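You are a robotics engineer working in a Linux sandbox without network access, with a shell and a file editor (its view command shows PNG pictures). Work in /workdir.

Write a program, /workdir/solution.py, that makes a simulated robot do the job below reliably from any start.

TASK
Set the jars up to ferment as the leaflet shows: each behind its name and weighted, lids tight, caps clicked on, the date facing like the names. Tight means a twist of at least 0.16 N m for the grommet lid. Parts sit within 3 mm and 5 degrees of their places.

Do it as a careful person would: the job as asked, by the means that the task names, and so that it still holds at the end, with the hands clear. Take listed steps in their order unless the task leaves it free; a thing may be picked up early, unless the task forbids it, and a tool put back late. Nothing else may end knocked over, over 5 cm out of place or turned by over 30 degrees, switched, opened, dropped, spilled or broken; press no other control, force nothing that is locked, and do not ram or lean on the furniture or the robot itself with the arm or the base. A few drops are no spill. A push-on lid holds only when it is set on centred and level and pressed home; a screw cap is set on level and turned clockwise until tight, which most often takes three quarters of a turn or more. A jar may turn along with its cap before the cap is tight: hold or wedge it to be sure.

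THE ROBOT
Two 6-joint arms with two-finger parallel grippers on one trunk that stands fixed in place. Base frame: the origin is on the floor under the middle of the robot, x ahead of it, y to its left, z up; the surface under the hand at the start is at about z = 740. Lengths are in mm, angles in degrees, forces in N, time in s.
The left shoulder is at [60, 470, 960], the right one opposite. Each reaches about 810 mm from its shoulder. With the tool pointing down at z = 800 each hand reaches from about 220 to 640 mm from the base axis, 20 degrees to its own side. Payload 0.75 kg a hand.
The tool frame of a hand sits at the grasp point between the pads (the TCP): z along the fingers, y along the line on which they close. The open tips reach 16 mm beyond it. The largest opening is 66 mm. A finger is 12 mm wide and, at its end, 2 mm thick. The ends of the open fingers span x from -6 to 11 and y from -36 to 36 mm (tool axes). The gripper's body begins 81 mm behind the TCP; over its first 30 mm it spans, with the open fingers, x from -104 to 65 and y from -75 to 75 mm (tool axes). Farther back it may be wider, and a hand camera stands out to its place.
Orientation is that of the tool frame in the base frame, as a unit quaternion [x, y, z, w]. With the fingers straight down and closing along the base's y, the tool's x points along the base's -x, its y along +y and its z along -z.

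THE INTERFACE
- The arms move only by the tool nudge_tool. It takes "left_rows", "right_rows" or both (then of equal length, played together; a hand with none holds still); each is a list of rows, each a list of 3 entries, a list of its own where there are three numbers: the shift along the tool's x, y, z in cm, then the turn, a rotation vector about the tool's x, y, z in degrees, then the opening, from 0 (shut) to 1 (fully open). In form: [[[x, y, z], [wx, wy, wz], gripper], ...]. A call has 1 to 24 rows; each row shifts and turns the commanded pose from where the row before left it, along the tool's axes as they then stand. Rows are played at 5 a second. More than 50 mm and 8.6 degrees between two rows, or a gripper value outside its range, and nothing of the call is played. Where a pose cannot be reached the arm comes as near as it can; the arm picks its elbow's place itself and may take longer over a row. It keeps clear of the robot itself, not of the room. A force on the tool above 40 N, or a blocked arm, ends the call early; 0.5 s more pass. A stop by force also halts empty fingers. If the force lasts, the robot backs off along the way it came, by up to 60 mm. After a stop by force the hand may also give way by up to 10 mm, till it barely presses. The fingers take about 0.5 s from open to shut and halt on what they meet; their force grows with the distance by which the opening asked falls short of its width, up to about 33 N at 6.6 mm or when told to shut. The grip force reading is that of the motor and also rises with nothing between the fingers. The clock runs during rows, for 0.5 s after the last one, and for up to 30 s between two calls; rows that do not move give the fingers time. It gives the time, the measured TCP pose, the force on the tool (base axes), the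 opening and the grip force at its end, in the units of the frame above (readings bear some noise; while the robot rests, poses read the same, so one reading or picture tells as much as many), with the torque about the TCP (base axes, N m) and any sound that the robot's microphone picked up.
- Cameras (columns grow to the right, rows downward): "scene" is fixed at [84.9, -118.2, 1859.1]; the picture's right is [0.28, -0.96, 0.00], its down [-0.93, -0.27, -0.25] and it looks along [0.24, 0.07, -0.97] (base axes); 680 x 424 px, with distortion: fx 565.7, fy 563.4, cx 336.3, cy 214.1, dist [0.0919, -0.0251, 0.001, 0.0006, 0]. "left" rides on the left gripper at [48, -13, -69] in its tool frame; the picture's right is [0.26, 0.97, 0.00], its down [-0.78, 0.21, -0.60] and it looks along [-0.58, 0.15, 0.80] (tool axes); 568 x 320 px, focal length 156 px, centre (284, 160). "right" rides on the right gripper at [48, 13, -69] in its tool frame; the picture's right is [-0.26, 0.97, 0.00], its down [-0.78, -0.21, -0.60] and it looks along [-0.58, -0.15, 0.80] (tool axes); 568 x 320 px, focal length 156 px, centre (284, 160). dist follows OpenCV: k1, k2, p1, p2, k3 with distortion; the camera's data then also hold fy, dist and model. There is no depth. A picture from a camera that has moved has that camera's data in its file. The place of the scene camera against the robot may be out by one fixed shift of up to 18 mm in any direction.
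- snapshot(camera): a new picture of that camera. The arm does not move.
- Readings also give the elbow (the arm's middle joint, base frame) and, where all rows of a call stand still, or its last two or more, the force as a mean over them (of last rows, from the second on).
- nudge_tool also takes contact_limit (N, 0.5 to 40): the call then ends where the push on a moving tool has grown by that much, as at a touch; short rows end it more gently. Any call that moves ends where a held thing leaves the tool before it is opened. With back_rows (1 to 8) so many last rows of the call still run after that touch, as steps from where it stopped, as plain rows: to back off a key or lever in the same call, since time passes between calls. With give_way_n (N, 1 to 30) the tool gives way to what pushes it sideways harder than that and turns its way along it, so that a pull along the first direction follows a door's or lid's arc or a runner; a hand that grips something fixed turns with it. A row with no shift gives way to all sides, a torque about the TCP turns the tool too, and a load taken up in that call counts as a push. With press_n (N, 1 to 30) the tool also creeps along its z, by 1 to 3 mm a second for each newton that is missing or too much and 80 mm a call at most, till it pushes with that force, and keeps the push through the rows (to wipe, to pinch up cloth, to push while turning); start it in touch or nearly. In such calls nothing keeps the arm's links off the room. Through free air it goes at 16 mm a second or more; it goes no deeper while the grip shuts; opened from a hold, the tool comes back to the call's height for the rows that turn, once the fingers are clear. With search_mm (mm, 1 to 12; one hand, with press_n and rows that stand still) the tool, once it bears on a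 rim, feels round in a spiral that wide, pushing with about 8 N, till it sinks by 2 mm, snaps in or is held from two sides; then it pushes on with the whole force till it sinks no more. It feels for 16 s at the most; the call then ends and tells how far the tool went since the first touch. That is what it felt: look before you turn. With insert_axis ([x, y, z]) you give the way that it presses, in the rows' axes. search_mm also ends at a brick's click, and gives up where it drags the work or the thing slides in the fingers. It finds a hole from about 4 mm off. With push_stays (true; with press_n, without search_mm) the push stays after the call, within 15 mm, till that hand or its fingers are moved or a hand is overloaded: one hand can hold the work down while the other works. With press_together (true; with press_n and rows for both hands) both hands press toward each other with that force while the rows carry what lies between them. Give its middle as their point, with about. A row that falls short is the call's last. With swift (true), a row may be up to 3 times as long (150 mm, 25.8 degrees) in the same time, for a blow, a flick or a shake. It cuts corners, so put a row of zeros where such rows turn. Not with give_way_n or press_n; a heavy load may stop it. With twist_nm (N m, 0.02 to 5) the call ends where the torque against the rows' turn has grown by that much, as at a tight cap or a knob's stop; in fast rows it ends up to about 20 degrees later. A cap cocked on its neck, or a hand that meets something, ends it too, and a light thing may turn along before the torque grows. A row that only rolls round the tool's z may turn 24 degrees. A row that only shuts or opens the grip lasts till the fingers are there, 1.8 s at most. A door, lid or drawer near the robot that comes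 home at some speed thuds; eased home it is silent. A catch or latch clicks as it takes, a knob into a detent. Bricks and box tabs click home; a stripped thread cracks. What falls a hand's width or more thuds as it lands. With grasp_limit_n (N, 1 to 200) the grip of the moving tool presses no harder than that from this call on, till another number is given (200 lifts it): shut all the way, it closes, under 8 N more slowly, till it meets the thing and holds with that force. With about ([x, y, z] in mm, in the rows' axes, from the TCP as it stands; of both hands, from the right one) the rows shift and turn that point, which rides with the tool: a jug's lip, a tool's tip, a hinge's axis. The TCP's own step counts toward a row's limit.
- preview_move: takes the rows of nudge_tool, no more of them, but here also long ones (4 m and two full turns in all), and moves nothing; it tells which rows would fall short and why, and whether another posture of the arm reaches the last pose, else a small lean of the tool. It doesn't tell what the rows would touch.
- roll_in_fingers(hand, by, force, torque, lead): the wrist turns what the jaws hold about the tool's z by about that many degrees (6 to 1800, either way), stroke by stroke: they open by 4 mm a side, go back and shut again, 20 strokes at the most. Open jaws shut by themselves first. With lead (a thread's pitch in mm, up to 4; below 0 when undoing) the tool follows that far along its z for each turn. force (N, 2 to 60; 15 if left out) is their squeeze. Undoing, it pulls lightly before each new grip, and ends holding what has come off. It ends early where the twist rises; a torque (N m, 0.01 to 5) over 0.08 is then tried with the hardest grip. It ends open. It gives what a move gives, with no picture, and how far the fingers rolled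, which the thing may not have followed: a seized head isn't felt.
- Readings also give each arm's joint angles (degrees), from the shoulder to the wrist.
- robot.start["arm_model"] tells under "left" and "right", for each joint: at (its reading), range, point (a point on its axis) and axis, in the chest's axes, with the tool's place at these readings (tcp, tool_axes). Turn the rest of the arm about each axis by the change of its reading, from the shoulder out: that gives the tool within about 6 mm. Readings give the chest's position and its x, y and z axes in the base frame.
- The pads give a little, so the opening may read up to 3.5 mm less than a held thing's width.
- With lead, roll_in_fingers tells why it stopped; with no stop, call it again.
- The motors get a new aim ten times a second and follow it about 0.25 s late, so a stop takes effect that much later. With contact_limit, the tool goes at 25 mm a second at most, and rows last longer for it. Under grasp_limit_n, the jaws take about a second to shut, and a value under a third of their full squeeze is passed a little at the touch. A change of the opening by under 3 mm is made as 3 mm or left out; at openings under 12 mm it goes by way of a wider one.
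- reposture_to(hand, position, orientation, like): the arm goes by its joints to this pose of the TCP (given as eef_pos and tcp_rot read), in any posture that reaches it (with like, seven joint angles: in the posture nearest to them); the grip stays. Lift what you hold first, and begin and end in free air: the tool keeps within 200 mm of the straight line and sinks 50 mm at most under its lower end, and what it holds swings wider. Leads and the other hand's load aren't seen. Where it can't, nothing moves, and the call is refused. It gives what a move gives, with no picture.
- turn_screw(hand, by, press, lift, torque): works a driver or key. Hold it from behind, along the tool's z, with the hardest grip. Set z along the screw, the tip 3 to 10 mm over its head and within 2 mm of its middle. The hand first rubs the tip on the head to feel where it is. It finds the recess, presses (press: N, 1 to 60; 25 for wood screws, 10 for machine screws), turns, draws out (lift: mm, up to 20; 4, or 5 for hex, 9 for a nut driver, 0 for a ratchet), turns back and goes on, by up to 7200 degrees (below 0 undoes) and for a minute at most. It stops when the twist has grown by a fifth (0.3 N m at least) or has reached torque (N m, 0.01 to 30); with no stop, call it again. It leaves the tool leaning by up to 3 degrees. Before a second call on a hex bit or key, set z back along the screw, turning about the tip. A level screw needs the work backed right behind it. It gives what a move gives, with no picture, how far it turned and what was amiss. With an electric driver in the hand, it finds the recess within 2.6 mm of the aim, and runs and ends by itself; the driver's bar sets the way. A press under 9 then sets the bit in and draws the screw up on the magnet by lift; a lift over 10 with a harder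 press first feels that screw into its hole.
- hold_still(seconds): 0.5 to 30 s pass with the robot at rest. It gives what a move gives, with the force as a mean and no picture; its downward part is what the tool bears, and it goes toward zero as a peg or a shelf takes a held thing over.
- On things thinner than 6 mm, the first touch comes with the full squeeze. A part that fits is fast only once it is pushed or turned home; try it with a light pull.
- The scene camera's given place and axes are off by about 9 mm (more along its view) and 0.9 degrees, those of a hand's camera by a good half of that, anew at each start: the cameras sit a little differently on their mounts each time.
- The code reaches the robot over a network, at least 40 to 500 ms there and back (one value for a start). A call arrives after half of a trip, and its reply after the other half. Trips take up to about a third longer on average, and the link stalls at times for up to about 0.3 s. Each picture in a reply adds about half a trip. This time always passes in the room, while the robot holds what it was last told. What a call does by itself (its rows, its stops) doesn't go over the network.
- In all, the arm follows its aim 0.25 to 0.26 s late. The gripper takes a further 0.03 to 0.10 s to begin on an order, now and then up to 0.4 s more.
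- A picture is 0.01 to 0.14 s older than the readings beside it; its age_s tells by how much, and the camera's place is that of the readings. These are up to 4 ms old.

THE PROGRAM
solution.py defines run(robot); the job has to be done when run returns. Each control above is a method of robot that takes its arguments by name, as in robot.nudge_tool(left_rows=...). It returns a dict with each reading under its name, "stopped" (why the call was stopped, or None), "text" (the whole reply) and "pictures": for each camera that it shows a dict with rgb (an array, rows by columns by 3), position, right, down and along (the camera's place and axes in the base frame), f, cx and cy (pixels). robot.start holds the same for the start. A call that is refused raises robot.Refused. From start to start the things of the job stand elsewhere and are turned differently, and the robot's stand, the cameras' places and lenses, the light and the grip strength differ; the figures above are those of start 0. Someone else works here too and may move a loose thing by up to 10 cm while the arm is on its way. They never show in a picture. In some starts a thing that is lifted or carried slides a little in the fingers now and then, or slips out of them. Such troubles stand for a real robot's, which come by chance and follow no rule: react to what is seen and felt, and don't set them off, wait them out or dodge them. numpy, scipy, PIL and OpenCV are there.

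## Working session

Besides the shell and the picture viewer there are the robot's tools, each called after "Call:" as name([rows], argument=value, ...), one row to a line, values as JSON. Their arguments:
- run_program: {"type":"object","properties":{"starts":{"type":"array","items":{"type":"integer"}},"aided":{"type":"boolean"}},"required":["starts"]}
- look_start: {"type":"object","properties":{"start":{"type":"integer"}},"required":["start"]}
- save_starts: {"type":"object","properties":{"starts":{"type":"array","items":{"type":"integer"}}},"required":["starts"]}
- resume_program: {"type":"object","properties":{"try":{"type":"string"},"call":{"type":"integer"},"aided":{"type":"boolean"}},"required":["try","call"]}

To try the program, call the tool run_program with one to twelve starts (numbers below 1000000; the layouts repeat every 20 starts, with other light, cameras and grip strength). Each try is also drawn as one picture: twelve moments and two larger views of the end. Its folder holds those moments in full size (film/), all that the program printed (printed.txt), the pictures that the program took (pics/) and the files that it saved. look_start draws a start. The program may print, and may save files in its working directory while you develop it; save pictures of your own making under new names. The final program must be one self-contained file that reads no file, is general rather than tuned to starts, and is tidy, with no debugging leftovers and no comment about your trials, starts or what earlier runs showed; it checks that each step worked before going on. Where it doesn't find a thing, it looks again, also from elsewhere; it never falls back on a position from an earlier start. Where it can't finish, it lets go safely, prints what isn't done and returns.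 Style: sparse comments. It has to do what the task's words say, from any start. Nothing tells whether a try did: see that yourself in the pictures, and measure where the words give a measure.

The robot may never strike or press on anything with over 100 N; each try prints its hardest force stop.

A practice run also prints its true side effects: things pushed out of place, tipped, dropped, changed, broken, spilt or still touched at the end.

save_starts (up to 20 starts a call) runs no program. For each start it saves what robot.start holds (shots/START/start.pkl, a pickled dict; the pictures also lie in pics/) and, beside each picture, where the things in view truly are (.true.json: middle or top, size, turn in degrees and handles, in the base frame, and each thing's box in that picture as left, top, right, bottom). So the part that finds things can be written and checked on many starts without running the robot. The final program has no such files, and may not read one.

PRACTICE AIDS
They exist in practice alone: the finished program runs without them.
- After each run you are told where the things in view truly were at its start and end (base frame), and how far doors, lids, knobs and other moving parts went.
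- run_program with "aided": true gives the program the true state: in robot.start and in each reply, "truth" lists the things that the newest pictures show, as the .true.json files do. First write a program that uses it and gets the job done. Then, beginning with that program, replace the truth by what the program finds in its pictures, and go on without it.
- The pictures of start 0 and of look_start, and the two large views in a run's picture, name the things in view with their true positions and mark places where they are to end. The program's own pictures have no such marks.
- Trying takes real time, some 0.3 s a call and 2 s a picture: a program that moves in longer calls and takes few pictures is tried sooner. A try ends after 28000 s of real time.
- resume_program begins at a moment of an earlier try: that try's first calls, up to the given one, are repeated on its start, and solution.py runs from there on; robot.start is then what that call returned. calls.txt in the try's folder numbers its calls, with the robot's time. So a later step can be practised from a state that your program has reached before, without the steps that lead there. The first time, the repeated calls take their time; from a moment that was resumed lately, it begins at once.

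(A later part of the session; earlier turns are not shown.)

```bash
cd /workdir; cat src/h_job.py src/z_run.py
```

```text
STEPS = ([(SLATE, 3)] + [(kind, k) for kind in (JAR, WEIGHT, LID) for k in (2, 1, 0)]
         + [(kind, k) for kind in (AIRLOCK, CAP) for k in (0, 1, 2)])
SWING = 160  # degrees that the wrist turns to either side


class Job(Scene):
    def __init__(self, robot):
        super().__init__(robot)
        self.arm, self.thing, self.leg = self.arms[0], None, None  # those at work

    def base(self, kind, place):
        """The thing that the next one is set on, if it isn't the caddy."""
        stack = self.stacks[place]
        return None if kind in (SLATE, JAR) else stack[0] if kind in (WEIGHT, LID) else stack[-1]

    def seat(self, kind, place):
        base = self.base(kind, place)
        axes = self.caddy.R @ self.slate_turn if kind is SLATE else self.caddy.R
        return Pose(at_height(base.pose.p if base else self.caddy @ PLACES[place], kind.seat), axes)

    def grasp(self, yaw, lean):
        """Looks at the thing from close by and shuts the fingers on it."""
        arm, thing, kind = self.arm, self.thing, self.thing.kind
        self.make_room(arm)
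        arm.grip = kind.gap
        grip = grip_pose(kind, thing.pose.p, yaw, lean)
        self.travel(arm, grip.shifted(kind.lift * Z))
        for height, within, tries, reach in ((kind.lift, 3, 2, 8), (kind.lift - 6, 1.2, 4, 4)):
            arm.settle(grip.shifted(height * Z), within, tries=tries)
            expected = thing.pose.p
            if not self.locate(arm.look(), thing, reach) or norm(thing.pose.p - expected) > reach - 1:
                raise Trouble(f"the {thing} is not where it was")
            yaw = thing.pose.yaw if kind is SLATE else yaw
            grip = grip_pose(kind, thing.pose.p, yaw, lean)
        leeway = np.array([2.5, 2.5, 5] if kind.tall else [2, 2.5, 2])
        for attempt in range(8):
            arm.move(grip.shifted(5 * Z), speed=50)
            arm.move(grip, speed=15)
            miss = (arm.tool @ PAD - grip @ PAD) @ turn(yaw * Z)
            if np.all(abs(miss) < leeway * (1 + 0.07 * attempt)):
                break
            arm.learn(0.5, 1)
            arm.move(grip.shifted(12 * Z), speed=40)
        else:
            raise Trouble(f"the fingers did not get round the {thing}")
        origin = thing.pose if kind is SLATE else Pose(thing.pose.p, turn(arm.tool.yaw * Z))
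        hold = arm.tool.inv() @ origin
        hold.p[1] = 0
        arm.fingers(0)
        load = Load(arm, thing, hold, origin)
        if not load.held:
            raise Trouble(f"the fingers missed the {thing}")
        self.load = load
        return load

    def stands(self):
        """Looks from where the hand is, and from a little higher, whether the thing stands where it should."""
        for _ in range(3):
            if self.locate(self.arm.look(), self.thing, 6):
                return True
            self.arm.move(self.arm.goal.shifted(8 * Z) @ Pose(np.zeros(3), turn(8 * Z)), speed=60, rest=1)
        return False

    def release(self):
        """Opens the fingers on the standing thing, draws back and looks at it."""
        load, arm, thing = self.load, self.arm, self.thing
        arm.drag[:] = 0
        load.bear(1)
        thing.pose = Pose(at_height(load.pose.p, thing.pose.p[2]), turn(load.pose.yaw * Z))
        arm.push, self.load = np.zeros(3), None
        arm.fingers(thing.kind.gap)
        arm.move(arm.goal.shifted(thing.kind.lift * Z), speed=60, rest=1)
        if not self.stands():
            raise Trouble(f"the {thing} does not stand where it was set")

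    def set_down(self, place):
        load = self.load
        above = place.shifted(max(load.thing.kind.lift - 10, 25) * Z)
        self.travel(load.arm, load.tool_for(above))
        load.settle(above, 2, 3)
        load.sight(load.arm.look())
        load.move(above, speed=50)
        if not load.lower(place):
            raise Trouble(f"the {load.thing} cannot be set down")
        load.thing.pose = place
        self.release()

    def aim_at(self, place, axes, side):
        """Holds the load beside its seat and measures both in one picture."""
        load, arm, kind = self.load, self.arm, self.thing.kind
        base, seat = self.base(kind, place), Pose(self.seat(kind, place).p, axes)
        tool = load.tool_for(seat.shifted((kind.depth + 20) * Z))
        points = np.vstack([hand_points(kind.width), load.hold @ thing_points(kind)])
        for aside in np.array([side, -side, 0]) * (2 * kind.radius + 8):
            beside = tool.shifted(aside * tool.R[:, 1])
            if aside and not (arm.reaches(beside, 2) and clearance(beside @ points, self.blocks(load.thing)) > 8):
                continue
            self.travel(arm, beside)
            arm.settle(beside, 4, tries=1)
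            view = arm.look()
            if not load.sight(view):
                continue
            hidden = load.hides(view)
            if kind is LID and not aside:  # from here the lid hides the jar, which its pocket keeps in place
                return seat
            if self.locate(view, base, 3.5, hidden) if base else self.locate_caddy(view, place, hidden):
                seat = self.seat(kind, place)
                return seat if kind is SLATE else Pose(seat.p, axes)
        raise Trouble(f"the {load.thing} and its seat are not in sight")

    def sits(self, seat):
        """A look shows whether a tall thing went in, or only gave way in the fingers."""
        load, kind = replace(self.load, seated=True), self.thing.kind
        return not kind.tall or load.sight(self.arm.look()) and norm(load.pose.p - seat.p) < kind.depth / 2

    def insert(self, place, axes):
        """Sets the load into its seat, feeling for the way in."""
        load, kind = self.load, self.thing.kind
        for attempt in range(12):
            seen = load.within_reach(self.aim_at(place, axes, self.arm.side * (-1) ** (attempt // 2)))
            outward = turn(heading(seen.p - self.arm.shoulder) * Z)
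            seat = seen.shifted(outward @ load.best_aim())
            rim = seat.shifted(outward @ [-load.overshoot, 0, kind.depth])
            load.move(rim.shifted(16 * Z), rim.shifted(10 * Z), speed=70)
            load.settle(rim.shifted(10 * Z), 0.5, 6)
            for _ in range(3):
                if load.peck(rim):
                    if load.lower(seat) and self.sits(seat):
                        load.thing.pose, load.seated = seat, True
                        return
                    break
                load.misses.append(at_height(load.pose.p - seen.p, 0) @ outward)
                load.overshoot += 0.3 * (np.clip((load.pose.p - rim.p) @ outward[:, 0], -3, 3) - load.overshoot)
            load.arm.push = kind.weight * Z
            load.move(rim.shifted(16 * Z), speed=40)
        raise Trouble(f"the {load.thing} did not go into its seat")

    def bring(self, place):
        """Brings the thing into its seat, by way of a free spot where one grasp won't do. Ends holding it."""
        thing, kind = self.thing, self.thing.kind
        for _ in range(4):
            seat = self.seat(kind, place)
            if not self.load:
                self.leg = plan_route(self.arms, thing, seat, self.blocks(thing),
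                                      self.blocks(thing, *self.stacks[place]), self.spots())
                self.arm = self.leg.arm
                self.grasp(self.leg.take_yaw, self.leg.lean)
                self.arm.push, self.arm.snapped = kind.weight * Z, False
                self.arm.move(self.arm.goal.shifted(kind.lift * Z), speed=60)
            if self.leg.last:
                yaw = heading(seat.p - self.arm.shoulder) + SWING if kind is LID else self.leg.put_yaw
                return self.insert(place, seat.R if kind is SLATE else turn(yaw * Z))
            self.set_down(Pose(self.leg.place.p, turn(self.leg.put_yaw * Z)))
        raise Trouble(f"the {thing} did not get to its place")

    def screw(self):
        """Turns the lid down, pressing the jar against its pocket so that it can't turn along."""
        lid, arm = self.thing, self.arm
        inward, yaw = unit(at_height(arm.shoulder - lid.pose.p, 0)), heading(lid.pose.p - arm.shoulder) + SWING
        free = []
        for down, aside in ((4, 0), (8, 6), (11, 7.5), (14, 9)):
            load = self.load or self.grasp(yaw, 0)
            load.seated, start = True, lid.pose.p
            load.move(Pose(start, turn(yaw * Z)), speed=30)
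            load.bear(down, aside * inward)
            turned = tight = 0
            while turned < 2 * SWING and tight < 2:
                turned = min(turned + (80 if not aside else 10 if tight else 32), 2 * SWING)
                lid.pose = Pose(at_height(start, max(start[2] - PITCH * turned / 360, TIGHT_Z)))
                load.move(Pose(lid.pose.p, turn((yaw - turned) * Z)), rest=bool(aside))
                twist = arm.torque[2]
                if not aside:
                    free.append(twist)
                tight = tight + 1 if twist > min(np.median(free), 0.12) + 0.18 else 0
            load.move(Pose(lid.pose.p, turn((yaw - turned + 1.5 * bool(tight)) * Z)))
            for force in (8, 8, 8, 4) if aside else ():
                load.steer(lid.pose, force)
            self.release()
            if tight >= 2 and lid.pose.p[2] < TIGHT_Z + 1.6:
                return
        raise Trouble("the lid did not get tight")

    def click(self):
        """Presses the cap home: as it is held, and else with the shut fingers on its top."""
        cap, arm = self.thing, self.arm
        if self.load:
            self.load.click(cap.pose, 15)
            self.release()
        if not arm.snapped:
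            axes = pointing(heading(cap.pose.p - arm.shoulder), self.leg.lean)
            tool = Pose(cap.pose.p + CAP.height * Z - axes @ TIPS, axes)
            finger = Load(arm, cap, tool.inv() @ cap.pose)
            arm.grip = 0
            self.travel(arm, tool.shifted(18 * Z))
            finger.settle(cap.pose.shifted(10 * Z), 1, 4)
            finger.move(cap.pose, speed=20)
            finger.click(cap.pose, 30)
            arm.push = np.zeros(3)
            finger.move(cap.pose.shifted(18 * Z), speed=40)
            arm.grip = CAP.gap
            arm.move(grip_pose(CAP, cap.pose.p, arm.goal.yaw, self.leg.lean).shifted(CAP.lift * Z), speed=40, rest=2)
            if not (self.stands() and arm.snapped):
                raise Trouble("the cap did not click")

    def draw_back(self):
        """After a mishap: lets go of what stands or is lost, and lifts the hand."""
        arm, load, kind = self.arm, self.load, self.thing.kind
        if load and not load.seated:
            load.note_slide()
            if not load.held:
                load.thing.pose = Pose(at_height(load.pose.p, load.origin.p[2]), load.origin.R)
        if load and (load.seated or not load.held):
            self.load = None
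        arm.push = kind.weight * Z * bool(self.load)
        arm.relax()
        if not self.load:
            arm.fingers(kind.gap)
        arm.move(arm.goal.shifted(np.clip(1010 - arm.goal.p[2], 0, kind.lift) * Z), speed=50)

    def recover(self, place, put_back):
        """Finds out where the thing is after a mishap. True if it is in its seat."""
        self.draw_back()
        thing, kind, last = self.thing, self.thing.kind, self.thing.pose
        if self.load:
            if (put_back or self.load.hanging) and kind.stands_alone:
                self.set_down(self.load.origin)
            return False
        seat = self.seat(kind, place)
        if norm((last.p - seat.p)[:2]) < 40:
            thing.pose = last if abs(last.p[2] - seat.p[2]) < 8 else seat
            self.travel(self.arm, grip_pose(kind, seat.p, self.leg.put_yaw, self.leg.lean).shifted(kind.lift * Z))
            if self.stands():
                return True
        self.seek(thing)
        return False

    def fit_in(self, kind, place):
        seat = self.seat(kind, place)
        self.thing = min((thing for thing in self.loose(kind) if thing.place in (None, place)),
                         key=lambda thing: norm(thing.pose.p - seat.p))
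        for attempt in range(8):
            try:
                if not (attempt and self.recover(place, put_back=attempt % 2 == 0)):
                    self.bring(place)
                if kind is LID:
                    self.screw()
                elif kind is CAP:
                    self.click()
                elif self.load:
                    self.release()
                return self.stacks[place].append(self.thing)
            except Trouble as trouble:
                print(f"{trouble}.")
        raise Trouble(f"the {self.thing} could not be fitted")

    def leave(self):
        """Puts back what is still held, and takes the hands away."""
        with suppress(Trouble):
            if self.load:
                self.draw_back()
            if self.load:
                self.set_down(self.load.origin)
        with suppress(Trouble):
            if self.load:
                self.load.seated = True
                self.draw_back()
        for arm in self.arms:
            with suppress(Trouble):
                self.park(arm)

    def left_to_do(self):
        steps = STEPS[sum(map(len, self.stacks)):]
        return ", ".join(f"{kind.name} ({PLACE_NAMES[place]})" for kind, place in steps)

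    def work(self):
        self.survey()
        for kind, place in STEPS:
            self.fit_in(kind, place)


def run(robot):
    job = Job(robot)
    try:
        job.work()
        print("The jars are set up.")
    except Trouble as trouble:
        print(f"Giving up: {trouble}. Not done: {job.left_to_do()}.")
    finally:
        job.leave()
```

```bash
cd /workdir; cat src/d_things.py src/da_find.py
```

```text
@dataclass(eq=False)
class Kind:
    name: str
    radius: float
    height: float
    width: float  # the fingers' opening when they hold it
    gap: float  # their opening round it
    pads: float  # the height at which they take it
    lift: float  # frees it from its stand
    lean: float  # the most that the hand leans to fit it
    seat: float  # the height of its foot when it is set in
    depth: float  # how far it has gone in by then
    weight: float = 0.0
    tips: int = 18  # the most that it is taken to tip in the fingers
    stands_alone: bool = True

    @property
    def tall(self):
        return self.height > 50

    @property
    def headroom(self):
        return self.depth + 16


SLATE = Kind("slate", 25, 70, 49, 66, 42, 44, 35, 764, 26, weight=0.4, stands_alone=False)
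JAR = Kind("jar", 28, 100, 55, 66, 68, 48, 20, 764, 26, weight=2.5)
WEIGHT = Kind("weight", 19, 22, 12, 21, 17, 34, 15, 840, 24, weight=0.3, tips=0)
LID = Kind("lid", 28, 27, 54, 66, 9, 34, 0, 858.3, 5.7)
AIRLOCK = Kind("airlock", 16, 66, 30.5, 50, 46, 36, 50, 864.8, 14.5, stands_alone=False)
CAP = Kind("cap", 19, 12, 37, 56, 8, 24, 25, 924.8, 6, tips=8)
TIGHT_Z, PITCH = 851.8, 4.0


@dataclass(eq=False)
class Thing:
    kind: Kind
    pose: Pose  # of the middle of its foot
    hue: float = 0.0
    place: int = None  # the pocket that a jar belongs in

    def __str__(self):
        return self.kind.name

    @property
    def block(self):
        if self.kind is SLATE:
            return Block(self.pose, 3, 25, 0, self.pose.p[2] + SLATE.height)
        return Block(self.pose, 0, 0, self.kind.radius, self.pose.p[2] + self.kind.height)


@dataclass
class Block:
    """An upright obstacle: a rectangle with a round border, up to a height."""
    pose: Pose
    half_x: float
    half_y: float
    radius: float
    top: float

    def distance(self, points):
        local = abs((points - self.pose.p) @ self.pose.R)[..., :2] - [self.half_x, self.half_y]
        aside = np.linalg.norm(np.maximum(local, 0), axis=-1) + np.minimum(local.max(axis=-1), 0) - self.radius
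        return np.maximum(aside, points[..., 2] - self.top)


def ring(radius, z, eye=None, half=0):
    """A level circle; with `half` 1 or -1, the half that faces the eye or the other one."""
    outline = circle(radius, z * Z, int(24 + radius))
    return outline[half * np.sum(outline.out * (eye - outline.points), axis=1) >= 0] if half else outline


def wall(radius, low, high, eye):
    """The sides of an upright cylinder's silhouette."""
    outline, away = NOTHING, norm(eye[:2])
    for side in (1, -1) if away > 1.2 * radius else ():
        out = turn((heading(eye) + side * np.degrees(np.arccos(radius / away))) * Z)[:, 0]
        outline += segment(radius * out + low * Z, radius * out + high * Z, out, int((high - low) / 4))
    return outline


def slab(half, eye, faces):
    """The edges of an upright box at which the eye sees so many of the two faces."""
    outline, middle = NOTHING, half * Z
    for k, (a, b) in enumerate(((Y, Z), (X, Z), (X, Y))):
        for u, v in ((a, b), (a, -b), (-a, b), (-a, -b)):
            centre, along = middle + (u + v) * half, np.eye(3)[k] * half
            if np.sum([u, v] @ (eye - centre) > 0) in faces:
                outline += segment(centre - along, centre + along, u + v, int(half[k] / 2) + 2, 0.15)
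    return outline


def outline_of(kind, eye, lifted=False):
    if kind is SLATE:
        edges = slab(np.array([3, 25, 35]), eye, (1,) if lifted else (1, 2))
        return edges[lifted | (edges.points[:, 2] > 27)]
    if kind is JAR:
        return ring(25.25, 76.2) + ring(21.45, 100.35) + ring(24.55, 100.35) + wall(28, 40, 80, eye)
    if kind is WEIGHT:
        return ring(18.75, 9) + ring(6.8, 9.3, eye, 1)
    if kind is LID:
        grommet = ring(10.35, 26.55, eye, -1) + ring(10.3, 15.8, eye, 1) + wall(10.4, 17, 26, eye) + ring(5.3, 26.55)
        return ring(27.9, 15, eye, -1) + ring(28.05, 0.6, eye, 1) + grommet
    if kind is AIRLOCK:
        cup = ring(15.8, 66.4) + ring(13.35, 66.4) + ring(15.8, 22.7, eye, 1) + wall(15.75, 25, 64, eye)
        below = ring(8.7, 14, eye, 1) + (ring(3.5, 0, eye, 1) if lifted else NOTHING)
        at_cup = below.points + (eye - below.points) * (22.7 - below.points[:, 2:]) / (eye[2] - below.points[:, 2:])
        return cup + below[np.hypot(*at_cup.T[:2]) > 17]
    return ring(18.6, 12.1, eye, -1) + ring(17.95, 12.6, eye, 1) + ring(18.5, 1.6, eye, 1)


def displaced(pose, by):
    """`pose` shifted by by[:3] and turned by by[3:], in its own axes."""
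    return pose @ Pose(by[:3], turn(by[3:]))


def agreement(view, outline, shifts, hidden):
    """How well an outline lies on the picture's edges, at one shift or at each of many."""
    uv, normal = view.project(outline.points + shifts[..., None, :]), view.trace(outline)[1]
    free, strength = sample(hidden, uv) == 0, view.contrast(uv, normal)
    return np.sum(free * strength / (strength + 3 * view.grain), axis=-1) / (free.sum(axis=-1) + 0.2 * len(normal))


def search(view, outline, reach, hidden):
    """The level shift, within `reach`, that lays an outline best on the picture's edges."""
    best = np.zeros(3)
    pixel = norm(outline.points.mean(axis=0) - view.camera.p) / view.lens[0]
    for step, reach in ((1.2 * pixel, reach), (0.4 * pixel, 1.3 * pixel)):
        steps = step * np.arange(-int(reach / step), int(reach / step) + 1)
        shifts = best + grid(steps, steps, [0])
        best = shifts[np.argmax(agreement(view, outline, shifts, hidden))]
    return best


def fit(view, outline, pose, spread, hidden, about=None):
    """Fits the pose of an outline to the edges near it. Gives the pose and the part of the outline that was met."""
    about = Pose(outline.points.mean(axis=0) if about is None else about)
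    centre, local, by = pose @ about, outline.moved(about.inv()), np.zeros(6)
    steps, spread = np.arange(-2, 2.01, 0.25), np.array(spread, float)
    for width in (1.5, 1.0, 0.8):
        uv, normal = view.trace(local.moved(displaced(centre, by)))
        probes = uv[:, None] + steps[None, :, None] * normal[:, None]
        strength = view.contrast(probes, normal[:, None])
        peaks = (strength[:, 1:-1] >= strength[:, :-2]) & (strength[:, 1:-1] > strength[:, 2:])
        best = np.argmax(peaks * strength[:, 1:-1] * np.exp(-0.5 * (steps[1:-1] / width) ** 2), axis=1)
        before, peak, after = (strength[np.arange(len(uv)), best + k] for k in range(3))
        offset = steps[best + 1] + 0.125 * (before - after) / np.minimum(before - 2 * peak + after, -1e-9)
        free = sample(hidden, probes).max(axis=1) == 0
        good = free & peaks.any(axis=1) & (peak > 2.5 * view.grain)
        found, trust = uv + offset[:, None] * normal, peak / (peak + 4 * view.grain)

        def misses(v):
            return np.sum((view.project(displaced(centre, v) @ local.points) - found) * normal, axis=1)
        by = spread * least_squares(lambda v: np.r_[(trust * misses(v * spread))[good] / 0.4, v], by / (spread + 1e-9),
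                                    loss="soft_l1", max_nfev=12).x
    met = good & (abs(misses(by)) < 0.6)
    return displaced(centre, by) @ about.inv(), met.sum() / max(free.sum(), 0.35 * len(uv))


def bulk(kind):
    if kind is SLATE:
        return grid([-4, 4], [-26, 26], [-1, 71])
    levels = {LID: (0, 17), WEIGHT: (0, 9), AIRLOCK: (22, 67)}.get(kind, (0, kind.height))
    return np.vstack([circle(kind.radius + 1.5, z * Z).points for z in levels] + [circle(6, 0 * Z).points])


def sight(view, outline, pose, reach, hidden, yaw=0.0):
    """The pose of a standing thing that is known to within `reach`, and how much of its outline was met."""
    pose = pose.shifted(search(view, outline.moved(pose), reach, hidden))
    found, met = fit(view, outline, pose, [3, 3, 0.7, 0, 0, yaw], hidden)
    return Pose(at_height(found.p, pose.p[2]), found.R), met


CELL = 2.0
PLAN_X, PLAN_Y = np.arange(-170, 271, CELL), np.arange(-480, 481, CELL)
AROUND = circle(1, 0, 24).out


def zone(image, inner, outer):
    """The mean of a plan over a ring round each of its cells."""
    steps = CELL * np.arange(-int(outer / CELL) - 1, int(outer / CELL) + 2)
    away = np.hypot(*np.meshgrid(steps, steps))
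    weights = np.clip((outer - away) / CELL + 0.5, 0, 1) * np.clip((away - inner) / CELL + 0.5, 0, 1)
    return cv2.filter2D(image, -1, weights / weights.sum())


def beside(image, by):
    """The values of a plan at a distance from each of its cells."""
    shift = np.array([[1, 0, -by[1] / CELL], [0, 1, -by[0] / CELL]])
    return cv2.warpAffine(image, shift, image.shape[1::-1], borderMode=cv2.BORDER_REPLICATE)


def roundness(image, radius):
    """How much of a circle round each cell lies on edges that run along it."""
    image, parts = blur(image, 0.7), []
    for out in AROUND:
        across, along = (np.linalg.norm(beside(image, radius * out + step) - beside(image, radius * out - step), axis=2)
                         for step in (CELL * out, CELL * np.cross(Z, out)))
        parts.append((across - along) / (across + along + 0.12))
    return np.mean(parts, axis=0)


def ridge(image, radius):
    """How much of a circle round each cell is brighter than both its sides."""
    parts = [beside(image, radius * out) - np.maximum(*(beside(image, (radius + k) * out) for k in (-4, 4)))
             for out in AROUND]
    return np.clip(np.divide(parts, 0.1), -0.3, 1).mean(axis=0)


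class Plan:
    """The table from above, put together from several views. Colours are logarithms, over the mat's."""

    def __init__(self, views, frame):
        self.frame, self.mat_colours = frame, {view: view.mat_colour() for view in views}

    def points(self, z):
        return (self.frame @ grid(PLAN_X, PLAN_Y, [z - CADDY_Z])).reshape(len(PLAN_X), len(PLAN_Y), 3)

    def colours(self, points, normal=Z, steepness=0.55):
        return np.array([view.tint(view.colours(points, normal, steepness), mat)
                         for view, mat in self.mat_colours.items()])

    def level(self, z, rank=0.5, unseen=0.0):
        """The colours that the views agree on at a height."""
        stack = np.sort(self.colours(self.points(z)), axis=0)
        place = rank * np.maximum(np.isfinite(stack).sum(axis=0, keepdims=True) - 1, 0)
        picks = [np.take_along_axis(stack, k(place).astype(int), axis=0)[0] for k in (np.floor, np.ceil)]
        return np.nan_to_num(np.mean(picks, axis=0), nan=unseen)

    def mat(self):
        image = self.level(MAT_Z, unseen=9)
        blue = (np.ptp(image, axis=2) < 0.2) & (abs(image[..., 1]) < 0.5)
        cells = np.argwhere(cv2.morphologyEx(blue.astype(np.uint8), cv2.MORPH_OPEN, np.ones((7, 7))))
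        low, high = np.percentile(cells, [0.2, 99.8], axis=0) * CELL + [PLAN_X[0], PLAN_Y[0]]
        return Block(self.frame @ Pose(at_height((low + high) / 2, 0)), *(high - low) / 2, 0, np.inf)

    def likeness(self, kind):
        """How much each cell looks like the place of a thing of that kind; about 1 at a true one."""
        if kind is SLATE:
            dark = cv2.blur(np.clip(-self.level(MAT_Z + 60, 0.7).max(axis=2) / 0.4, 0, 1), (21, 1))
            return dark - np.maximum(beside(dark, 22 * X), beside(dark, -22 * X))
        image = self.level(MAT_Z + {JAR: 76, WEIGHT: 9, LID: 15, AIRLOCK: 70, CAP: 12}[kind])
        red, green, blue = image.transpose(2, 0, 1).copy()
        if kind is JAR:
            return roundness(image, 25.2) * np.clip(zone(np.maximum(red, green) - blue, 0, 22) / 0.45, 0, 1) / 0.55
        if kind is AIRLOCK:  # a bright rim over a light patch on the dark stand
            foot = self.level(MAT_Z + 26)[..., 2].copy()
            stand = np.maximum(*(beside(zone(foot, 0, 5), side * Y) for side in (-24, 24)))
            return np.clip((zone(foot, 0, 9) - stand) / 0.6, 0, 1) * (0.5 + 0.7 * ridge(red, 14.6))
        if kind is LID:
            white = np.clip(np.minimum(red - 0.3, blue + 0.2) / 0.4, 0, 1)
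            return zone(white, 16, 25) - np.maximum(zone(white, 0, 5), zone(white, 32, 38))
        paint = red - green - 0.5 if kind is CAP else 3 * np.minimum(green - (red + blue) / 2, green + 0.15)
        paint = np.clip(paint / 0.5, 0, 1)
        return zone(paint, 0, 16) - zone(paint, 22, 27)

    def check(self, kind, pose):
        """Fits the thing's edges in the best views. Gives its pose and how well they were met."""
        fits, middle = [], pose @ (0.7 * kind.height * Z)
        for view in sorted(self.mat_colours, key=lambda view: norm(view.camera.p - middle)):
            outline = outline_of(kind, pose.inv() @ view.camera.p)
            if len(fits) < 4 and np.isfinite(view.colours(pose @ outline.points)).mean() > 0.8:
                fits.append(sight(view, outline, pose, 10 if kind is SLATE else 4, view.hidden, 4.0 * (kind is SLATE)))
        pairs = [(a.towards(b, 0.5), (one + two) / 2) for (a, one), (b, two) in combinations(fits, 2)
                 if norm(a.p - b.p) < 6]
        return max(pairs, key=lambda pair: pair[1], default=(pose, 0))

    def peaks(self, kind, count, area, taken):
        """The likeliest places of a kind of thing in an area, clear of the blocks that are taken."""
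        points = self.points(MAT_Z + 4 * (kind is AIRLOCK))
        score = self.likeness(kind) * (area.distance(points) < 5 - 0.6 * kind.radius)
        for block in taken:
            score[block.distance(points) < 0.6 * kind.radius] = 0
        for _ in range(count):
            peak = np.unravel_index(score.argmax(), score.shape)
            if score[peak] > 0.3:
                yield min(score[peak], 1), points[peak]
            score[np.linalg.norm(points - points[peak], axis=2) < 1.5 * kind.radius] = 0

    def find(self, kind, count, area, taken):
        """The poses of up to `count` things. Low ones are known by their colours, tall ones need their edges too."""
        found = []
        for likeness, point in self.peaks(kind, count + 8, area, taken):
            rough = Pose(point, self.frame.R)
            pose, met = self.check(kind, rough)
            if met > {JAR: 0.4, AIRLOCK: 0.45}.get(kind, 0.55):
                found.append((likeness * met, pose))
            elif not kind.tall:
                found.append((likeness * 0.5, rough))
        return [pose for merit, pose in sorted(found, key=lambda item: -item[0])[:count] if merit > 0.25]

    def hue(self, points, normal=Z, steepness=0.55, rank=50):
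        """The hue at those points, in degrees: low for chilies, middling for carrots, high for greens."""
        red, green, blue = np.nanpercentile(self.colours(points, normal, steepness), rank, axis=(0, 1))
        return heading([2 * red - green - blue, np.sqrt(3) * (green - blue)])
```

```bash
cd /workdir; cat src/c_view.py
```

```text
MAT_Z, CADDY_Z = 754.0, 790.0
POCKETS = np.array([[0, 100.0, 0], [0, 0, 0], [0, -100, 0]])
SLOT = np.array([45.0, -50, 0])
WHITE = np.log(255 + 12)
TABLE = grid(range(180, 640, 8), range(-600, 520, 8), [MAT_Z])
FINGER = np.array([[5.3, 0, 16.8], [-1.5, 0, 16.8], [-23.9, 6.2, -46], [17.6, 22.8, -30], [8.5, 2.2, 16]])
KNUCKLE = np.array([[17, 2, -14], [29, 5, -36], [33, 7, -52], [33, 38, -52], [28, 36, -36], [-24, 6, -62],
                    [-24, 40, -62]])


@dataclass
class Outline:
    """Points on edges, the edges' directions there, and which side is the outer one."""
    points: np.ndarray
    along: np.ndarray
    out: np.ndarray

    def __add__(self, other):
        return Outline(*(np.vstack([getattr(self, k), getattr(other, k)]) for k in ("points", "along", "out")))

    def __getitem__(self, keep):
        return Outline(self.points[keep], self.along[keep], self.out[keep])

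    def moved(self, pose):
        return Outline(pose @ self.points, self.along @ pose.R.T, self.out @ pose.R.T)

    def flipped(self):
        return Outline(self.points, self.along, -self.out)


NOTHING = Outline(*np.zeros((3, 0, 3)))


def segment(a, b, out, count, margin=0.08):
    a, b = np.array(a, float), np.array(b, float)
    points = a + np.linspace(margin, 1 - margin, count)[:, None] * (b - a)
    return Outline(points, np.tile(unit(b - a), (count, 1)), np.tile(unit(np.array(out, float)), (count, 1)))


def circle(radius, centre, count=36):
    angles = np.arange(count) * 2 * np.pi / count
    out = np.stack([np.cos(angles), np.sin(angles), 0 * angles], axis=1)
    return Outline(radius * out + centre, np.cross(Z, out), out)


def rectangle(centre, half_x, half_y, count_x, count_y, margin=0.08):
    return sum((segment(centre + s * a - b, centre + s * a + b, s * a, count, margin) for s in (1, -1)
                for a, b, count in ((half_x * X, half_y * Y, count_y), (half_y * Y, half_x * X, count_x))), NOTHING)


def finger_outline(opening):
    outline = NOTHING
    for side in (1, -1):
        near, far, root, back, tip = (FINGER + opening / 2 * Y) * [1, side, 1]
        middle = (near + far + root + back) / 4
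        outline += segment(near, far, Z - side * Y, 4, 0.2)
        outline += segment(far, root, (far + root) / 2 - middle, 16, 0.05)
        outline += segment(tip, tip + 0.85 * (back - tip), (tip + back) / 2 - middle, 10, 0.1)
    return outline


CADDY_BORDER = rectangle(8 * X, 52, 150, 12, 30)
CADDY_TOP = sum((circle(29, pocket).flipped() for pocket in POCKETS), CADDY_BORDER)
SLOT_RIM = rectangle(SLOT, 3.4, 25.6, 2, 8, 0.15).flipped()


def sample(image, uv):
    """The image's values at any array of pixel positions."""
    flat = np.clip(uv.reshape(-1, 2), -9, 9999).astype(np.float32)
    flat = np.pad(flat, ((0, -len(flat) % 256), (0, 0))).reshape(-1, 256, 2)
    values = cv2.remap(np.asarray(image, np.float32), flat, None, cv2.INTER_LINEAR, borderMode=cv2.BORDER_REPLICATE)
    return values.reshape(-1, *image.shape[2:])[:uv.size // 2].reshape(uv.shape[:-1] + image.shape[2:])


def blur(image, sigma):
    return cv2.GaussianBlur(np.asarray(image, np.float32), (0, 0), sigma)


class View:
    """A picture of a hand's camera."""

    def __init__(self, arm, picture, q, opening):
        self.arm, self.q, self.opening = arm, q, opening
        self.rgb = np.asarray(picture["rgb"], np.float32)
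        self.lens = np.array([picture["f"], picture["cx"] - 0.5, picture["cy"] - 0.5])
        self.smooth = blur(self.rgb, 0.6)
        self.log = np.log(self.smooth + 12)
        self.grain = 1 + np.median(np.linalg.norm(np.diff(self.smooth[:120], axis=1), axis=2))
        self.update()

    def update(self):
        self.tool = self.arm.tool_at(self.q)
        self.camera = self.tool @ self.arm.mount()
        self.hidden = np.zeros(self.rgb.shape[:2], np.uint8)
        for side in (1, -1):
            for part in (FINGER, np.vstack([FINGER[2:4], KNUCKLE])):
                self.cover(self.hidden, self.tool @ ((part + self.opening / 2 * Y) * [1, side, 1]))
        self.hidden = cv2.dilate(self.hidden, np.ones((5, 5)))
        self.hidden[[0, 1, -2, -1]] = self.hidden[:, [0, 1, -2, -1]] = 1

    def project(self, points, camera=None, errors=None):
        camera = camera or self.camera
        lens = self.lens + (self.arm.errors if errors is None else errors)[LENS]
        local = (points - camera.p) @ camera.R
        return lens[0] * local[..., :2] / np.maximum(local[..., 2:], 3) + lens[1:]

    def colours(self, points, normal=Z, steepness=0.55):
        """The logarithms of the colours at points of a surface; NaN where it isn't well in sight."""
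        uv, rays = self.project(points), unit(points - self.camera.p)
        seen = (sample(self.hidden, uv) == 0) & (rays @ normal < -steepness) & (rays @ self.camera.R[:, 2] > 0.2)
        return np.where(seen[..., None], sample(self.log, uv), np.nan)

    def redness(self, points):
        return np.median(sample(self.log, self.project(points)) @ [1, -1, 0])

    def cover(self, mask, points):
        hull = cv2.convexHull(np.clip(self.project(points), -3000, 3000).round().astype(np.int32))
        cv2.fillConvexPoly(mask, hull, 1)
        return mask

    def trace(self, outline, camera=None):
        """Where an outline lies in the picture, and its outward normals there."""
        uv = self.project(outline.points, camera)
        along = unit(self.project(outline.points + 0.1 * outline.along, camera) - uv)
        normal = along[..., ::-1] * [1, -1]
        out = self.project(outline.points + 0.1 * outline.out, camera) - uv
        return uv, normal * np.sign(np.sum(normal * out, axis=-1, keepdims=True))

    def contrast(self, uv, normal):
        return np.linalg.norm(sample(self.smooth, uv + 0.7 * normal) - sample(self.smooth, uv - 0.7 * normal), axis=-1)

    def edges(self, image, outline, reach, least, camera=None, hidden=None):
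        """The strongest drop of `image` across each point of the outline, within `reach` pixels."""
        uv, normal = self.trace(outline, camera)
        steps = np.arange(-reach - 1.5, reach + 1.51, 0.25)
        probes = uv[:, None] + steps[None, :, None] * normal[:, None]
        profile = sample(image, probes)
        drop = profile[:, :-8] - profile[:, 8:]
        best = drop.argmax(axis=1)
        inner = np.clip(best, 2, drop.shape[1] - 3)
        before, peak, after = (drop[np.arange(len(uv)), inner + k] for k in (-2, 0, 2))
        offset = steps[inner + 4] + 0.25 * (before - after) / np.minimum(before - 2 * peak + after, -1e-9)
        covered = sample(self.hidden if hidden is None else hidden, probes).max(axis=1) > 0
        return uv + offset[:, None] * normal, normal, (best == inner) & (peak > least) & ~covered, ~covered

    def mat_colour(self):
        """That of the bluest large part of the table. Other colours are judged against it."""
        colours = self.colours(TABLE, Z, 0.3)
        colours = colours[np.isfinite(colours[:, 0])]
        warm = colours[:, 0] - colours[:, 2]
        return np.median(colours[warm < np.percentile(warm, 10) + 0.12], axis=0)

    def tint(self, colours, mat):
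        """Colours over the mat's; stretched where the picture is so bright that they have paled."""
        return (colours - mat) / np.clip((WHITE - mat[1]) / 0.5, 0.35, 1)

    def warmth(self):
        """+1 on wood, -1 on the mat, 0 where the fingers are."""
        colours = self.tint(self.log, self.mat_colour())
        return np.clip((colours[..., 0] - colours[..., 2] - 0.27) / 0.15, -1, 1) * (1 - self.hidden)


def caddy_pose(values):
    return Pose(at_height(values, CADDY_Z), turn(values[2] * Z))


def spot_caddy(view):
    """Rough x, y and yaw of the caddy: a long wooden top with the mat all round it."""
    cell, corner = 4, np.array([50, -550])
    x, y = np.meshgrid(*(c + cell * np.arange(n) for c, n in zip(corner, (170, 275))), indexing="ij")
    plan = sample(view.warmth(), view.project(np.stack([x, y, 0 * x + CADDY_Z], axis=-1))).astype(np.float32)
    found = []
    for yaw in range(-30, 31, 4):
        u, v = np.meshgrid(*[cell * np.arange(-48, 49)] * 2, indexing="ij")
        local = np.stack([u, v, 0 * u], axis=-1) @ turn(yaw * Z) - 8 * X
        depth = np.maximum(abs(local[..., 0]) - 52, abs(local[..., 1]) - 150)
        inside, around = depth < -4, (depth > 4) & (depth < 32)
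        score = cv2.filter2D(plan, -1, (inside / inside.sum() - around / around.sum()).astype(np.float32),
                             borderType=cv2.BORDER_CONSTANT)
        k = np.unravel_index(score.argmax(), score.shape)
        found.append((score[k], x[k], y[k], yaw))
    score, *values = max(found)
    return np.array(values, float) if score > 0.9 else None


def nudged(camera, by):
    return Pose(camera.p + 3 * by[3:], turn(by[:3]) @ camera.R)


def match_caddy(view, caddy):
    """The caddy's edges in a view whose camera is known only roughly."""
    top = CADDY_TOP.moved(caddy)
    wood = view.warmth() > 0.5
    if wood.sum() < 500:
        return None
    red = view.log[..., :2].mean(axis=2)
    under = view.cover(np.zeros_like(view.hidden), caddy @ CADDY_BORDER.points) > 0
    level = np.percentile(red[wood & under] if (wood & under).sum() > 200 else red[wood], 70)
    bright = ((wood & (red > level - 0.2)) - 0.5) * (1 - view.hidden)
    by = np.zeros(6)
    for sigma, depth in ((6, 12), (3, 6), (1.5, 3)):
        smooth = blur(bright, sigma) * (1 - view.hidden)

        def misfit(v):
            inner, outer = (sample(smooth, view.project(top.points + s * depth * top.out, nudged(view.camera, v)))
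                            for s in (-1, 1))
            return np.sum(outer - inner) + 0.05 * v @ v
        by = minimize(misfit, by, method="Powell", options=dict(xtol=0.05, ftol=1e-3)).x
    top, light = (CADDY_TOP + SLOT_RIM).moved(caddy), view.rgb[..., :2] ** 1.5 @ [0.7, 0.3]
    for reach in (5, 3, 2):
        uv, normal, good, free = view.edges(light, top, reach, 250, nudged(view.camera, by))

        def misses(v):
            return np.sum((view.project(top.points, nudged(view.camera, v)) - uv) * normal, axis=1)[good]
        by = least_squares(lambda v: np.r_[misses(v), 0.01 * v], by, loss="soft_l1", f_scale=0.3).x
    if good.sum() < 60 or good.sum() < 0.7 * free.sum() or np.median(abs(misses(by))) > 0.4:
        return None
    return (CADDY_TOP + SLOT_RIM).points[good], uv[good], normal[good]


def match_fingers(arm, views):
    """Finds the camera's place on its mount roughly, from the dark fingers."""
    outline = finger_outline(views[0].opening)
    light = np.max([view.log.max(axis=2) for view in views], axis=0)
    light = np.clip(light, *np.percentile(light, [15, 45]))
    nominal, shift = MOUNTS[arm.name], np.zeros(3)
    for sigma in (9, 5, 2.5, 1.2):
        smooth = blur(light, sigma)

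        def misfit(v):
            uv, normal = views[0].trace(outline, nominal.shifted(v))
            return np.mean(sample(smooth, uv - sigma * normal) - sample(smooth, uv + sigma * normal)) + 1e-5 * v @ v
        shift = minimize(misfit, shift, method="Powell", options=dict(xtol=0.05, ftol=1e-4)).x
    arm.errors[MOUNT_SHIFT] = shift


def calibration_poses(arm, caddy):
    for turned, lean, distance, along in ((0, 10, 190, 20), (-45, 20, 125, 60), (55, 0, 135, 80),
                                          (10, -15, 130, 70), (85, 20, 150, 30), (0, 30, 140, -30)):
        for nearer in range(0, 200, 20):
            target = caddy @ [8, arm.side * (along + nearer), 0]
            axes = pointing(heading(target - arm.shoulder) + arm.side * turned, lean)
            pose = Pose(target - axes @ [25, 0, distance], axes)
            if arm.reaches(pose, 6):
                yield pose
                break


def calibrate(arm, views, matches, caddy):
    """Fits the arm's errors, and the caddy's x, y and yaw, to the edges of the caddy and the fingers."""
    count = len(SPREAD)
    values, fingers = np.r_[arm.errors, caddy], []
    for view in views:
        outline = finger_outline(view.opening)
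        uv, normal, good, _ = view.edges(-blur(view.rgb.max(axis=2), 0.6), outline, 3, 20, arm.mount(), 0 * view.hidden)
        fingers.append((outline.points[good], uv[good], normal[good]))

    def misses(v):
        errors, mount = v[:count], arm.mount(v[:count])
        parts = []
        for view, match, (points, uv, normal) in zip(views, matches, fingers):
            parts.append(np.sum((view.project(points, mount, errors) - uv) * normal, axis=1) / 0.5)
            if match:
                points, uv, normal = match
                seen = view.project(caddy_pose(v[count:]) @ points, arm.tool_at(view.q, errors) @ mount, errors)
                parts.append(np.sum((seen - uv) * normal, axis=1) / 0.4)
        return np.concatenate(parts)

    def with_priors(v):
        return np.r_[misses(v), v[:count] / SPREAD, (v[count:] - caddy) / [40, 40, 8]]
    values = least_squares(with_priors, values).x
    values = least_squares(with_priors, values, loss="soft_l1").x
    arm.errors = values[:count]
    for view in views:
        view.update()
    return values[count:]


def unite(arms, caddies):
    """Turns and shifts the frames of the arms, as little as may be, till both see the caddy at one place."""
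    def errors_for(common):
        for arm, own in zip(arms, caddies):
            errors, change = arm.errors.copy(), caddy_pose(common) @ caddy_pose(own).inv()
            errors[0] -= arm.side * (common[2] - own[2])
            errors[BASE] = change @ (arm.shoulder + errors[BASE]) - arm.shoulder
            yield errors
    common = least_squares(lambda v: np.ravel(list(errors_for(v)) / SPREAD), caddies[0]).x
    for arm, errors in zip(arms, list(errors_for(common))):
        arm.errors = errors
    return caddy_pose(common)
```

```bash
cd /workdir; cp solution.py dev/_y8_build.py; dev/build.sh src/z_run.py; cmp solution.py backup/solution_039.py && echo same; cat dev/build.sh; cat dev/y8.py; cat dev/y6.py; cat dev/y7.py; cat dev/y1.py; cat dev/rec.py; ls runs | tail -30
```

```text
same
#!/bin/sh
# build.sh [dev files]: concatenates the sources into solution.py
cd /workdir && python - src/[a-y]*_*.py "$@" <<'PY'
import sys,ast
text="\n\n\n".join(open(f).read().strip("\n") for f in sys.argv[1:])+"\n"
ast.parse(text); open('solution.py','w').write(text)
PY
def run(robot):
    job=rebuilt(robot,(400,-150),9); arm=job.arm=job.arms[1]; job.thing,=job.loose(LID); arm.grip=0
    load=job.load=Load(arm,job.thing,Pose(np.array([0.2,0,19.5]),turn(180*Y)))
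    out=turn(heading(job.seat(LID,0).p-arm.shoulder)*Z); axes=out@turn(SWING*Z); R=[]
    def state(tag,rim):
        arm.look(); t=job.truth(LID,load.pose.p); j=job.truth(JAR,job.seat(JAR,0).p)
        R.append(f"{tag} e{(load.pose.p-rim.p)@out} F{arm.force[2]:.0f} "+(f"T{(foot(t)-foot(j)-100*Z)@out} {t.get('tilt')}/{j.get('tilt')} y{j.get('turn',j.get('yaw'))}" if t and j else ''))
        return load.pose.p[2]<rim.p[2]-3.3
    for k in range(12):
        if k%2==0: seen=job.aim_at(0,axes,arm.side)
        off=turn(150*k*Z)@[2,0,0]
        rim=Pose(seen.p+out@(off+[-0.6,0,LID.depth]),axes@turn(-60*Z))
        load.move(rim.shifted(16*Z),rim.shifted(10*Z),speed=70); load.settle(rim.shifted(10*Z),0.7,3)
        load.move(rim.shifted(6*Z),speed=40); load.move(rim.shifted(-2*Z),speed=18); load.bear(1.5)
        done=state(f'off{off[:2]}',rim)
        for a in (60,0,60):
            if done: break
            load.move(Pose(rim.p-2*Z,rim.R@turn(a*Z)),rest=1); done=state('| tw',rim)
        if done: load.move(Pose(rim.p-4*Z,axes))
        log('TRIAL',done,' '.join(R)); R.clear()
        arm.push=np.zeros(3); load.move((arm.goal@load.hold).shifted(18*Z),speed=40)
def rebuilt(robot,true_caddy,done):
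    global JOB
    np.set_printoptions(precision=1,suppress=True,linewidth=200)
    JOB=job=Dev(Recorder(robot)); S=_pk.loads(CAL); B=lambda b:Block(Pose(*b[:2]),*b[2:])
    job.caddy=job.board=Pose(*S['caddy']); job.mat=B(S['mat']); job.fixtures=[B(b) for b in S['fixtures']]; job.slate_turn=np.eye(3)
    job.things=[Thing(KINDS[k],Pose(p,R),h,l) for k,p,R,h,l in S['things']]
    for a,d in zip(job.arms,S['arms']): a.__dict__.update(d); a.command=a.command_for(a.q)
    job.true_caddy=true_caddy; job.G=job.board@Pose(np.array([*true_caddy,CADDY_Z])).inv()
    for kind,place in STEPS[:done]:
        seat=job.seat(kind,place); t=min((t for t in job.loose(kind) if t.place in (None,place)),key=lambda t:norm(t.pose.p-seat.p))
        t.pose=Pose(at_height(seat.p,TIGHT_Z)) if kind is LID else seat; job.stacks[place].append(t)
    return job
def run(robot):
    job=rebuilt(robot,(400,-150),9); arm=job.arm=job.arms[1]; job.thing,=job.loose(LID); arm.grip=0
    job.load=Load(arm,job.thing,Pose(np.array([0.2,0,19.5]),turn(180*Y)))
    def peck(self,rim):
        r=peck_(self,rim); v=arm.look()
        t=job.truth(LID,self.pose.p); j=job.truth(JAR,job.seat(JAR,0).p)
        if t and j:
            out=turn(heading(rim.p-arm.shoulder)*Z); log('      true lid-jar',(foot(t)-foot(j)-100*Z)@out,'tilt',t.get('tilt'),j.get('tilt'),'e-t',(self.pose.p-foot(t))@out,'jar',np.array(j['centre']))
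        return r
    Load.peck=peck
    try: job.insert(0,turn((heading(job.seat(LID,0).p-arm.shoulder)+SWING)*Z))
    except Trouble as t: print(t)


import time as _time, traceback as _tb, builtins as _bi
def wrap(d): return (d+180)%360-180
KINDS={k.name:k for k in COUNTS}
_log=open('log.txt','w')
def log(*a): _bi.print(*a,file=_log,flush=True)
def print(*a): log('  !!',JOB.robot.n,*a); _bi.print(JOB.robot.n,*a)
def foot(t): return JOB.G@(np.array(t['centre'])-KINDS[t['name'].split()[-1]].height/2*Z)
def tname(t): return t.kind.name+('' if t.place is None else str(t.place))
class Dev(Job):
    def __init__(self,robot):
        super().__init__(robot); self.robot=robot; self.twists=[]; self.G=None; self.seen={}; self.hues=[]
    def truth(self,kind,near):
        T=[t for t in self.robot.last.get('truth') or [] if t['name'].endswith(kind.name)]
        return min(T,key=lambda t:norm(foot(t)-near),default=None) if self.G else None
    def vs(self,thing,p):
        t=self.truth(thing.kind,p)
        return f"e-t {p-foot(t)} tilt {t.get('tilt')}" if t else ''
    def note(self,view,tag,thing,prior,hold=None):
        self.robot.note('view',name=tag,kind=thing.kind.name,label=thing.place,c=prior.p,R=prior.R,arm=view.arm.name,errors=view.arm.errors.copy(),q=view.q,opening=view.opening,hold=hold and (hold.p,hold.R),load=self.load and (self.load.thing.kind.name,self.load.hold.p,self.load.hold.R))
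    def view_from(self,arm,pose):
        v=super().view_from(arm,pose)
        for t in self.robot.last.get('truth') or []: self.seen[tuple(t['centre'])]=t
        self.robot.note('view',name='over',kind='',arm=arm.name,errors=arm.errors.copy(),q=v.q,opening=v.opening)
        return v
    def take_stock(self,views):
        ok=super().take_stock(views); self.board=self.caddy; T=list(self.seen.values())
        A=np.array([t['centre'] for t in T if t['name']=='airlock']); self.true_caddy=None
        if len(A):
            self.true_caddy=np.round((A.mean(0)[:2]-[155,-290])/50)*50; self.G=self.board@Pose(np.array([*self.true_caddy,CADDY_Z])).inv()
        log('caddy',self.caddy.p,round(self.caddy.yaw,1),'true',self.true_caddy,'mat',self.mat.half_x,self.mat.half_y,self.arms[0].errors,self.arms[1].errors)
        if self.G: log('found',' '.join(f"{t.kind.name}:{min(norm(foot(u)-t.pose.p) for u in T if u['name'].endswith(t.kind.name)):.1f}" for t in self.things),[round(t.hue,2) for t in self.loose(JAR)])
        self.robot.note('survey',views=[(v.arm.name,v.q,v.opening,v.rgb.astype(np.uint8),v.lens) for v in views],errors={a.name:a.errors for a in self.arms},caddy=np.r_[self.caddy.p[:2],self.caddy.yaw],
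            things=[(t['name'].split()[-1],foot(t),t['name'].split()[-2] if 'jar' in t['name'] else '') for t in T if t['name'].split()[-1] in KINDS])
        return ok
    def read_names(self):
        try: super().read_names()
        finally: log('names',np.array(HUES[-3:]),[(t.place,t.pose.p) for t in self.loose(JAR)])
    def read_date(self):
        try: super().read_date()
        finally: log('date',self.slate_turn[0,0],DATE[-1:])
        if 'FLIP' in globals(): self.slate_turn=turn(180*Z)
    def seek(self,thing):
        old=thing.pose.p; log(f'  SEEK {self.robot.n}',tname(thing),old)
        try: super().seek(thing)
        finally: log('  ->',thing.pose.p,self.vs(thing,thing.pose.p))
    def locate(self,view,thing,reach,hidden=None):
        prior=thing.pose; ok=super().locate(view,thing,reach,hidden); self.note(view,'locate',thing,prior)
        log(f'   {self.robot.n} locate {tname(thing)} {MET:.2f} moved',(thing.pose.p-prior.p)[:2],self.vs(thing,thing.pose.p)); return ok
    def locate_caddy(self,view,place,hidden):
        ok=super().locate_caddy(view,place,hidden); log(f'   {self.robot.n} caddy {MET:.2f}',(self.caddy.p-self.board.p)[:2],round(self.caddy.yaw-self.board.yaw,1)); return ok
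    def grasp(self,yaw,lean):
        log(f'  {self.robot.n} grasp {tname(self.thing)} {self.arm.name} lean {lean} at',self.thing.pose.p,'to',self.leg.place.p,'trim',self.arm.trim)
        load=super().grasp(yaw,lean); log('   hold',load.hold.p,'open',self.arm.opening); return load
    def insert(self,place,axes):
        super().insert(place,axes); log(f'   {self.robot.n} seated',self.load.pose.p-self.thing.pose.p,'F',self.arm.force,self.vs(self.thing,self.load.pose.p))
    def screw(self):
        self.twists=[]
        try: super().screw()
        finally: log('   twists',' '.join(f'{d:.0f}/{a:.0f}:{t:.2f}/{z:.0f}' for d,a,t,z in self.twists))
    def release(self):
        log('   let go at',self.load.pose.p-self.thing.pose.p,'F',self.arm.force); super().release()
    def fit_in(self,kind,place):
        log(f'== {self.robot.n} {kind.name} {place}'); self.save(); super().fit_in(kind,place)
    def save(self):
        B=lambda b:(b.pose.p,b.pose.R,b.half_x,b.half_y,b.radius,b.top)
        self.robot.note('state',n=self.robot.n,true_caddy=self.true_caddy,caddy=(self.caddy.p,self.caddy.R),board=(self.board.p,self.board.R),fixtures=[B(b) for b in self.fixtures],mat=B(self.mat),
            things=[(t.kind.name,t.pose.p,t.pose.R,t.hue,t.place) for t in self.things],stacks=[[self.things.index(t) for t in s] for s in self.stacks],arms=[{k:v for k,v in a.__dict__.items() if k not in('robot','reply')} for a in self.arms])
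    def restore(self):
        S=_pk.loads(STATE); B=lambda b:Block(Pose(*b[:2]),*b[2:]); self.caddy=Pose(*S['caddy']); self.board=Pose(*S['board']); self.fixtures=[B(b) for b in S['fixtures']]; self.mat=B(S['mat'])
        self.things=[Thing(KINDS[k],Pose(p,R),h,l) for k,p,R,h,l in S['things']]; self.stacks=[[self.things[k] for k in s] for s in S['stacks']]
        for a,d in zip(self.arms,S['arms']): a.__dict__.update(d)
        self.true_caddy=S['true_caddy']; self.robot.n=S['n']; del STEPS[:sum(map(len,self.stacks))]; self.left_to_do=lambda:''
        if self.true_caddy is not None: self.G=self.board@Pose(np.array([*self.true_caddy,CADDY_Z])).inv()
        self.survey=lambda:None; self.slate_turn=np.eye(3)
_sight,_peck,_steer=Load.sight,Load.peck,Load.steer
def sight_(self,view):
    old=self.hold; r=_sight(self,view); d=old.inv()@self.hold; JOB.note(view,'held',self.thing,view.tool@old,old)
    log(f'   {JOB.robot.n} held {r} shift',d.p,'turn',turn_of(d.R),JOB.vs(self.thing,self.pose@[0,0,self.thing.kind.height/2]-self.thing.kind.height/2*Z),'est',round(self.pose.tilt,1)); return r
def peck_(self,rim):
    r=_peck(self,rim); out=unit(at_height(rim.p-self.arm.shoulder,0)); e=self.pose.p-rim.p; log('    peck',r,np.array([e@out,e@np.cross(Z,out),e[2]]),'F',self.arm.force[2],'push',self.arm.push[2],'aim',AIM[-1][:2],round(self.overshoot,1)); return r
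AIM=[]; _best=Load.best_aim
def best_(self):
    AIM.append(_best(self)); return AIM[-1]
Load.best_aim=best_
def steer_(self,seat,force):
    _steer(self,seat,force); log('    press',force,self.pose.p-seat.p,self.arm.force,self.arm.snapped)
Load.sight,Load.peck,Load.steer=sight_,peck_,steer_
MET=0; HUES=[]; _sight2,_hue,_move=sight,Plan.hue,Load.move
def sight(*a,**k):
    global MET
    r=_sight2(*a,**k); MET=r[1]; return r
def hue_(self,*a,**k):
    HUES.append(_hue(self,*a,**k)); return HUES[-1]
DATE=[]; _colours=View.colours
def colours_(self,points,*a,**k):
    r=_colours(self,points,*a,**k)
    if points.shape==SLATE_FACE.shape: DATE.append((np.isfinite(r[:,1]).mean().round(2),(np.nanpercentile(r[:,1],95)-np.nanmedian(r[:,1])).round(2)))
    return r
View.colours=colours_
def move_(self,*poses,**k):
    _move(self,*poses,**k)
    if 'rest' in k: JOB.twists.append((-self.arm.push[2],wrap(heading(poses[-1].p-self.arm.shoulder)-poses[-1].yaw)+160,self.arm.torque[2],self.pose.p[2]-TIGHT_Z))
Plan.hue,Load.move=hue_,move_
def run(robot):
    global JOB
    np.set_printoptions(precision=1,suppress=True,linewidth=200); t0=_time.time()
    JOB=job=Dev(Recorder(robot))
    if 'STATE' in globals(): job.restore()
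    if 'LAST' in globals(): del STEPS[LAST:]
    try: job.work(); log('DONE')
    except Exception as e: log(_tb.format_exc()[-900:]); print('FAILED',repr(e)[:150])
    job.leave()
    log('real',round(_time.time()-t0),'calls',job.robot.n)

import pickle as _pk, os as _os
class Recorder:
    def __init__(self, robot):
        self._r = robot; self.start = robot.start; self.Refused = robot.Refused
        self._f = open('log.pkl', 'wb'); self.n = 0; self.last = robot.start
        self._put(('start', {}, robot.start))
    def _put(self, x):
        _pk.dump(x, self._f); self._f.flush()
    def note(self, tag, **kw):
        self._put(('note', tag, kw))
    def __getattr__(self, name):
        fn = getattr(self._r, name)
        def call(**kw):
            try:
                r = fn(**kw)
            except self.Refused as e:
                self._put(('refused', (name, kw), str(e))); raise
            self.n += 1; self.last = r
            self._put((name, kw, r)); return r
        return call
034_start1029
034_start1033
034_start1035
035_start1011
037_start1011
038_start1005
038_start1011
038_start1016
038_start1035
038_start104
038_start109
038_start122
038_start133
039_start1040
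039_start1041
039_start1043
039_start1044
039_start1045
039_start1047
039_start1049
039_start1051
039_start1053
039_start1055
039_start1056
039_start1058
040_start1041
040_start1043
040_start1049
041_start1049
042_start1049
```

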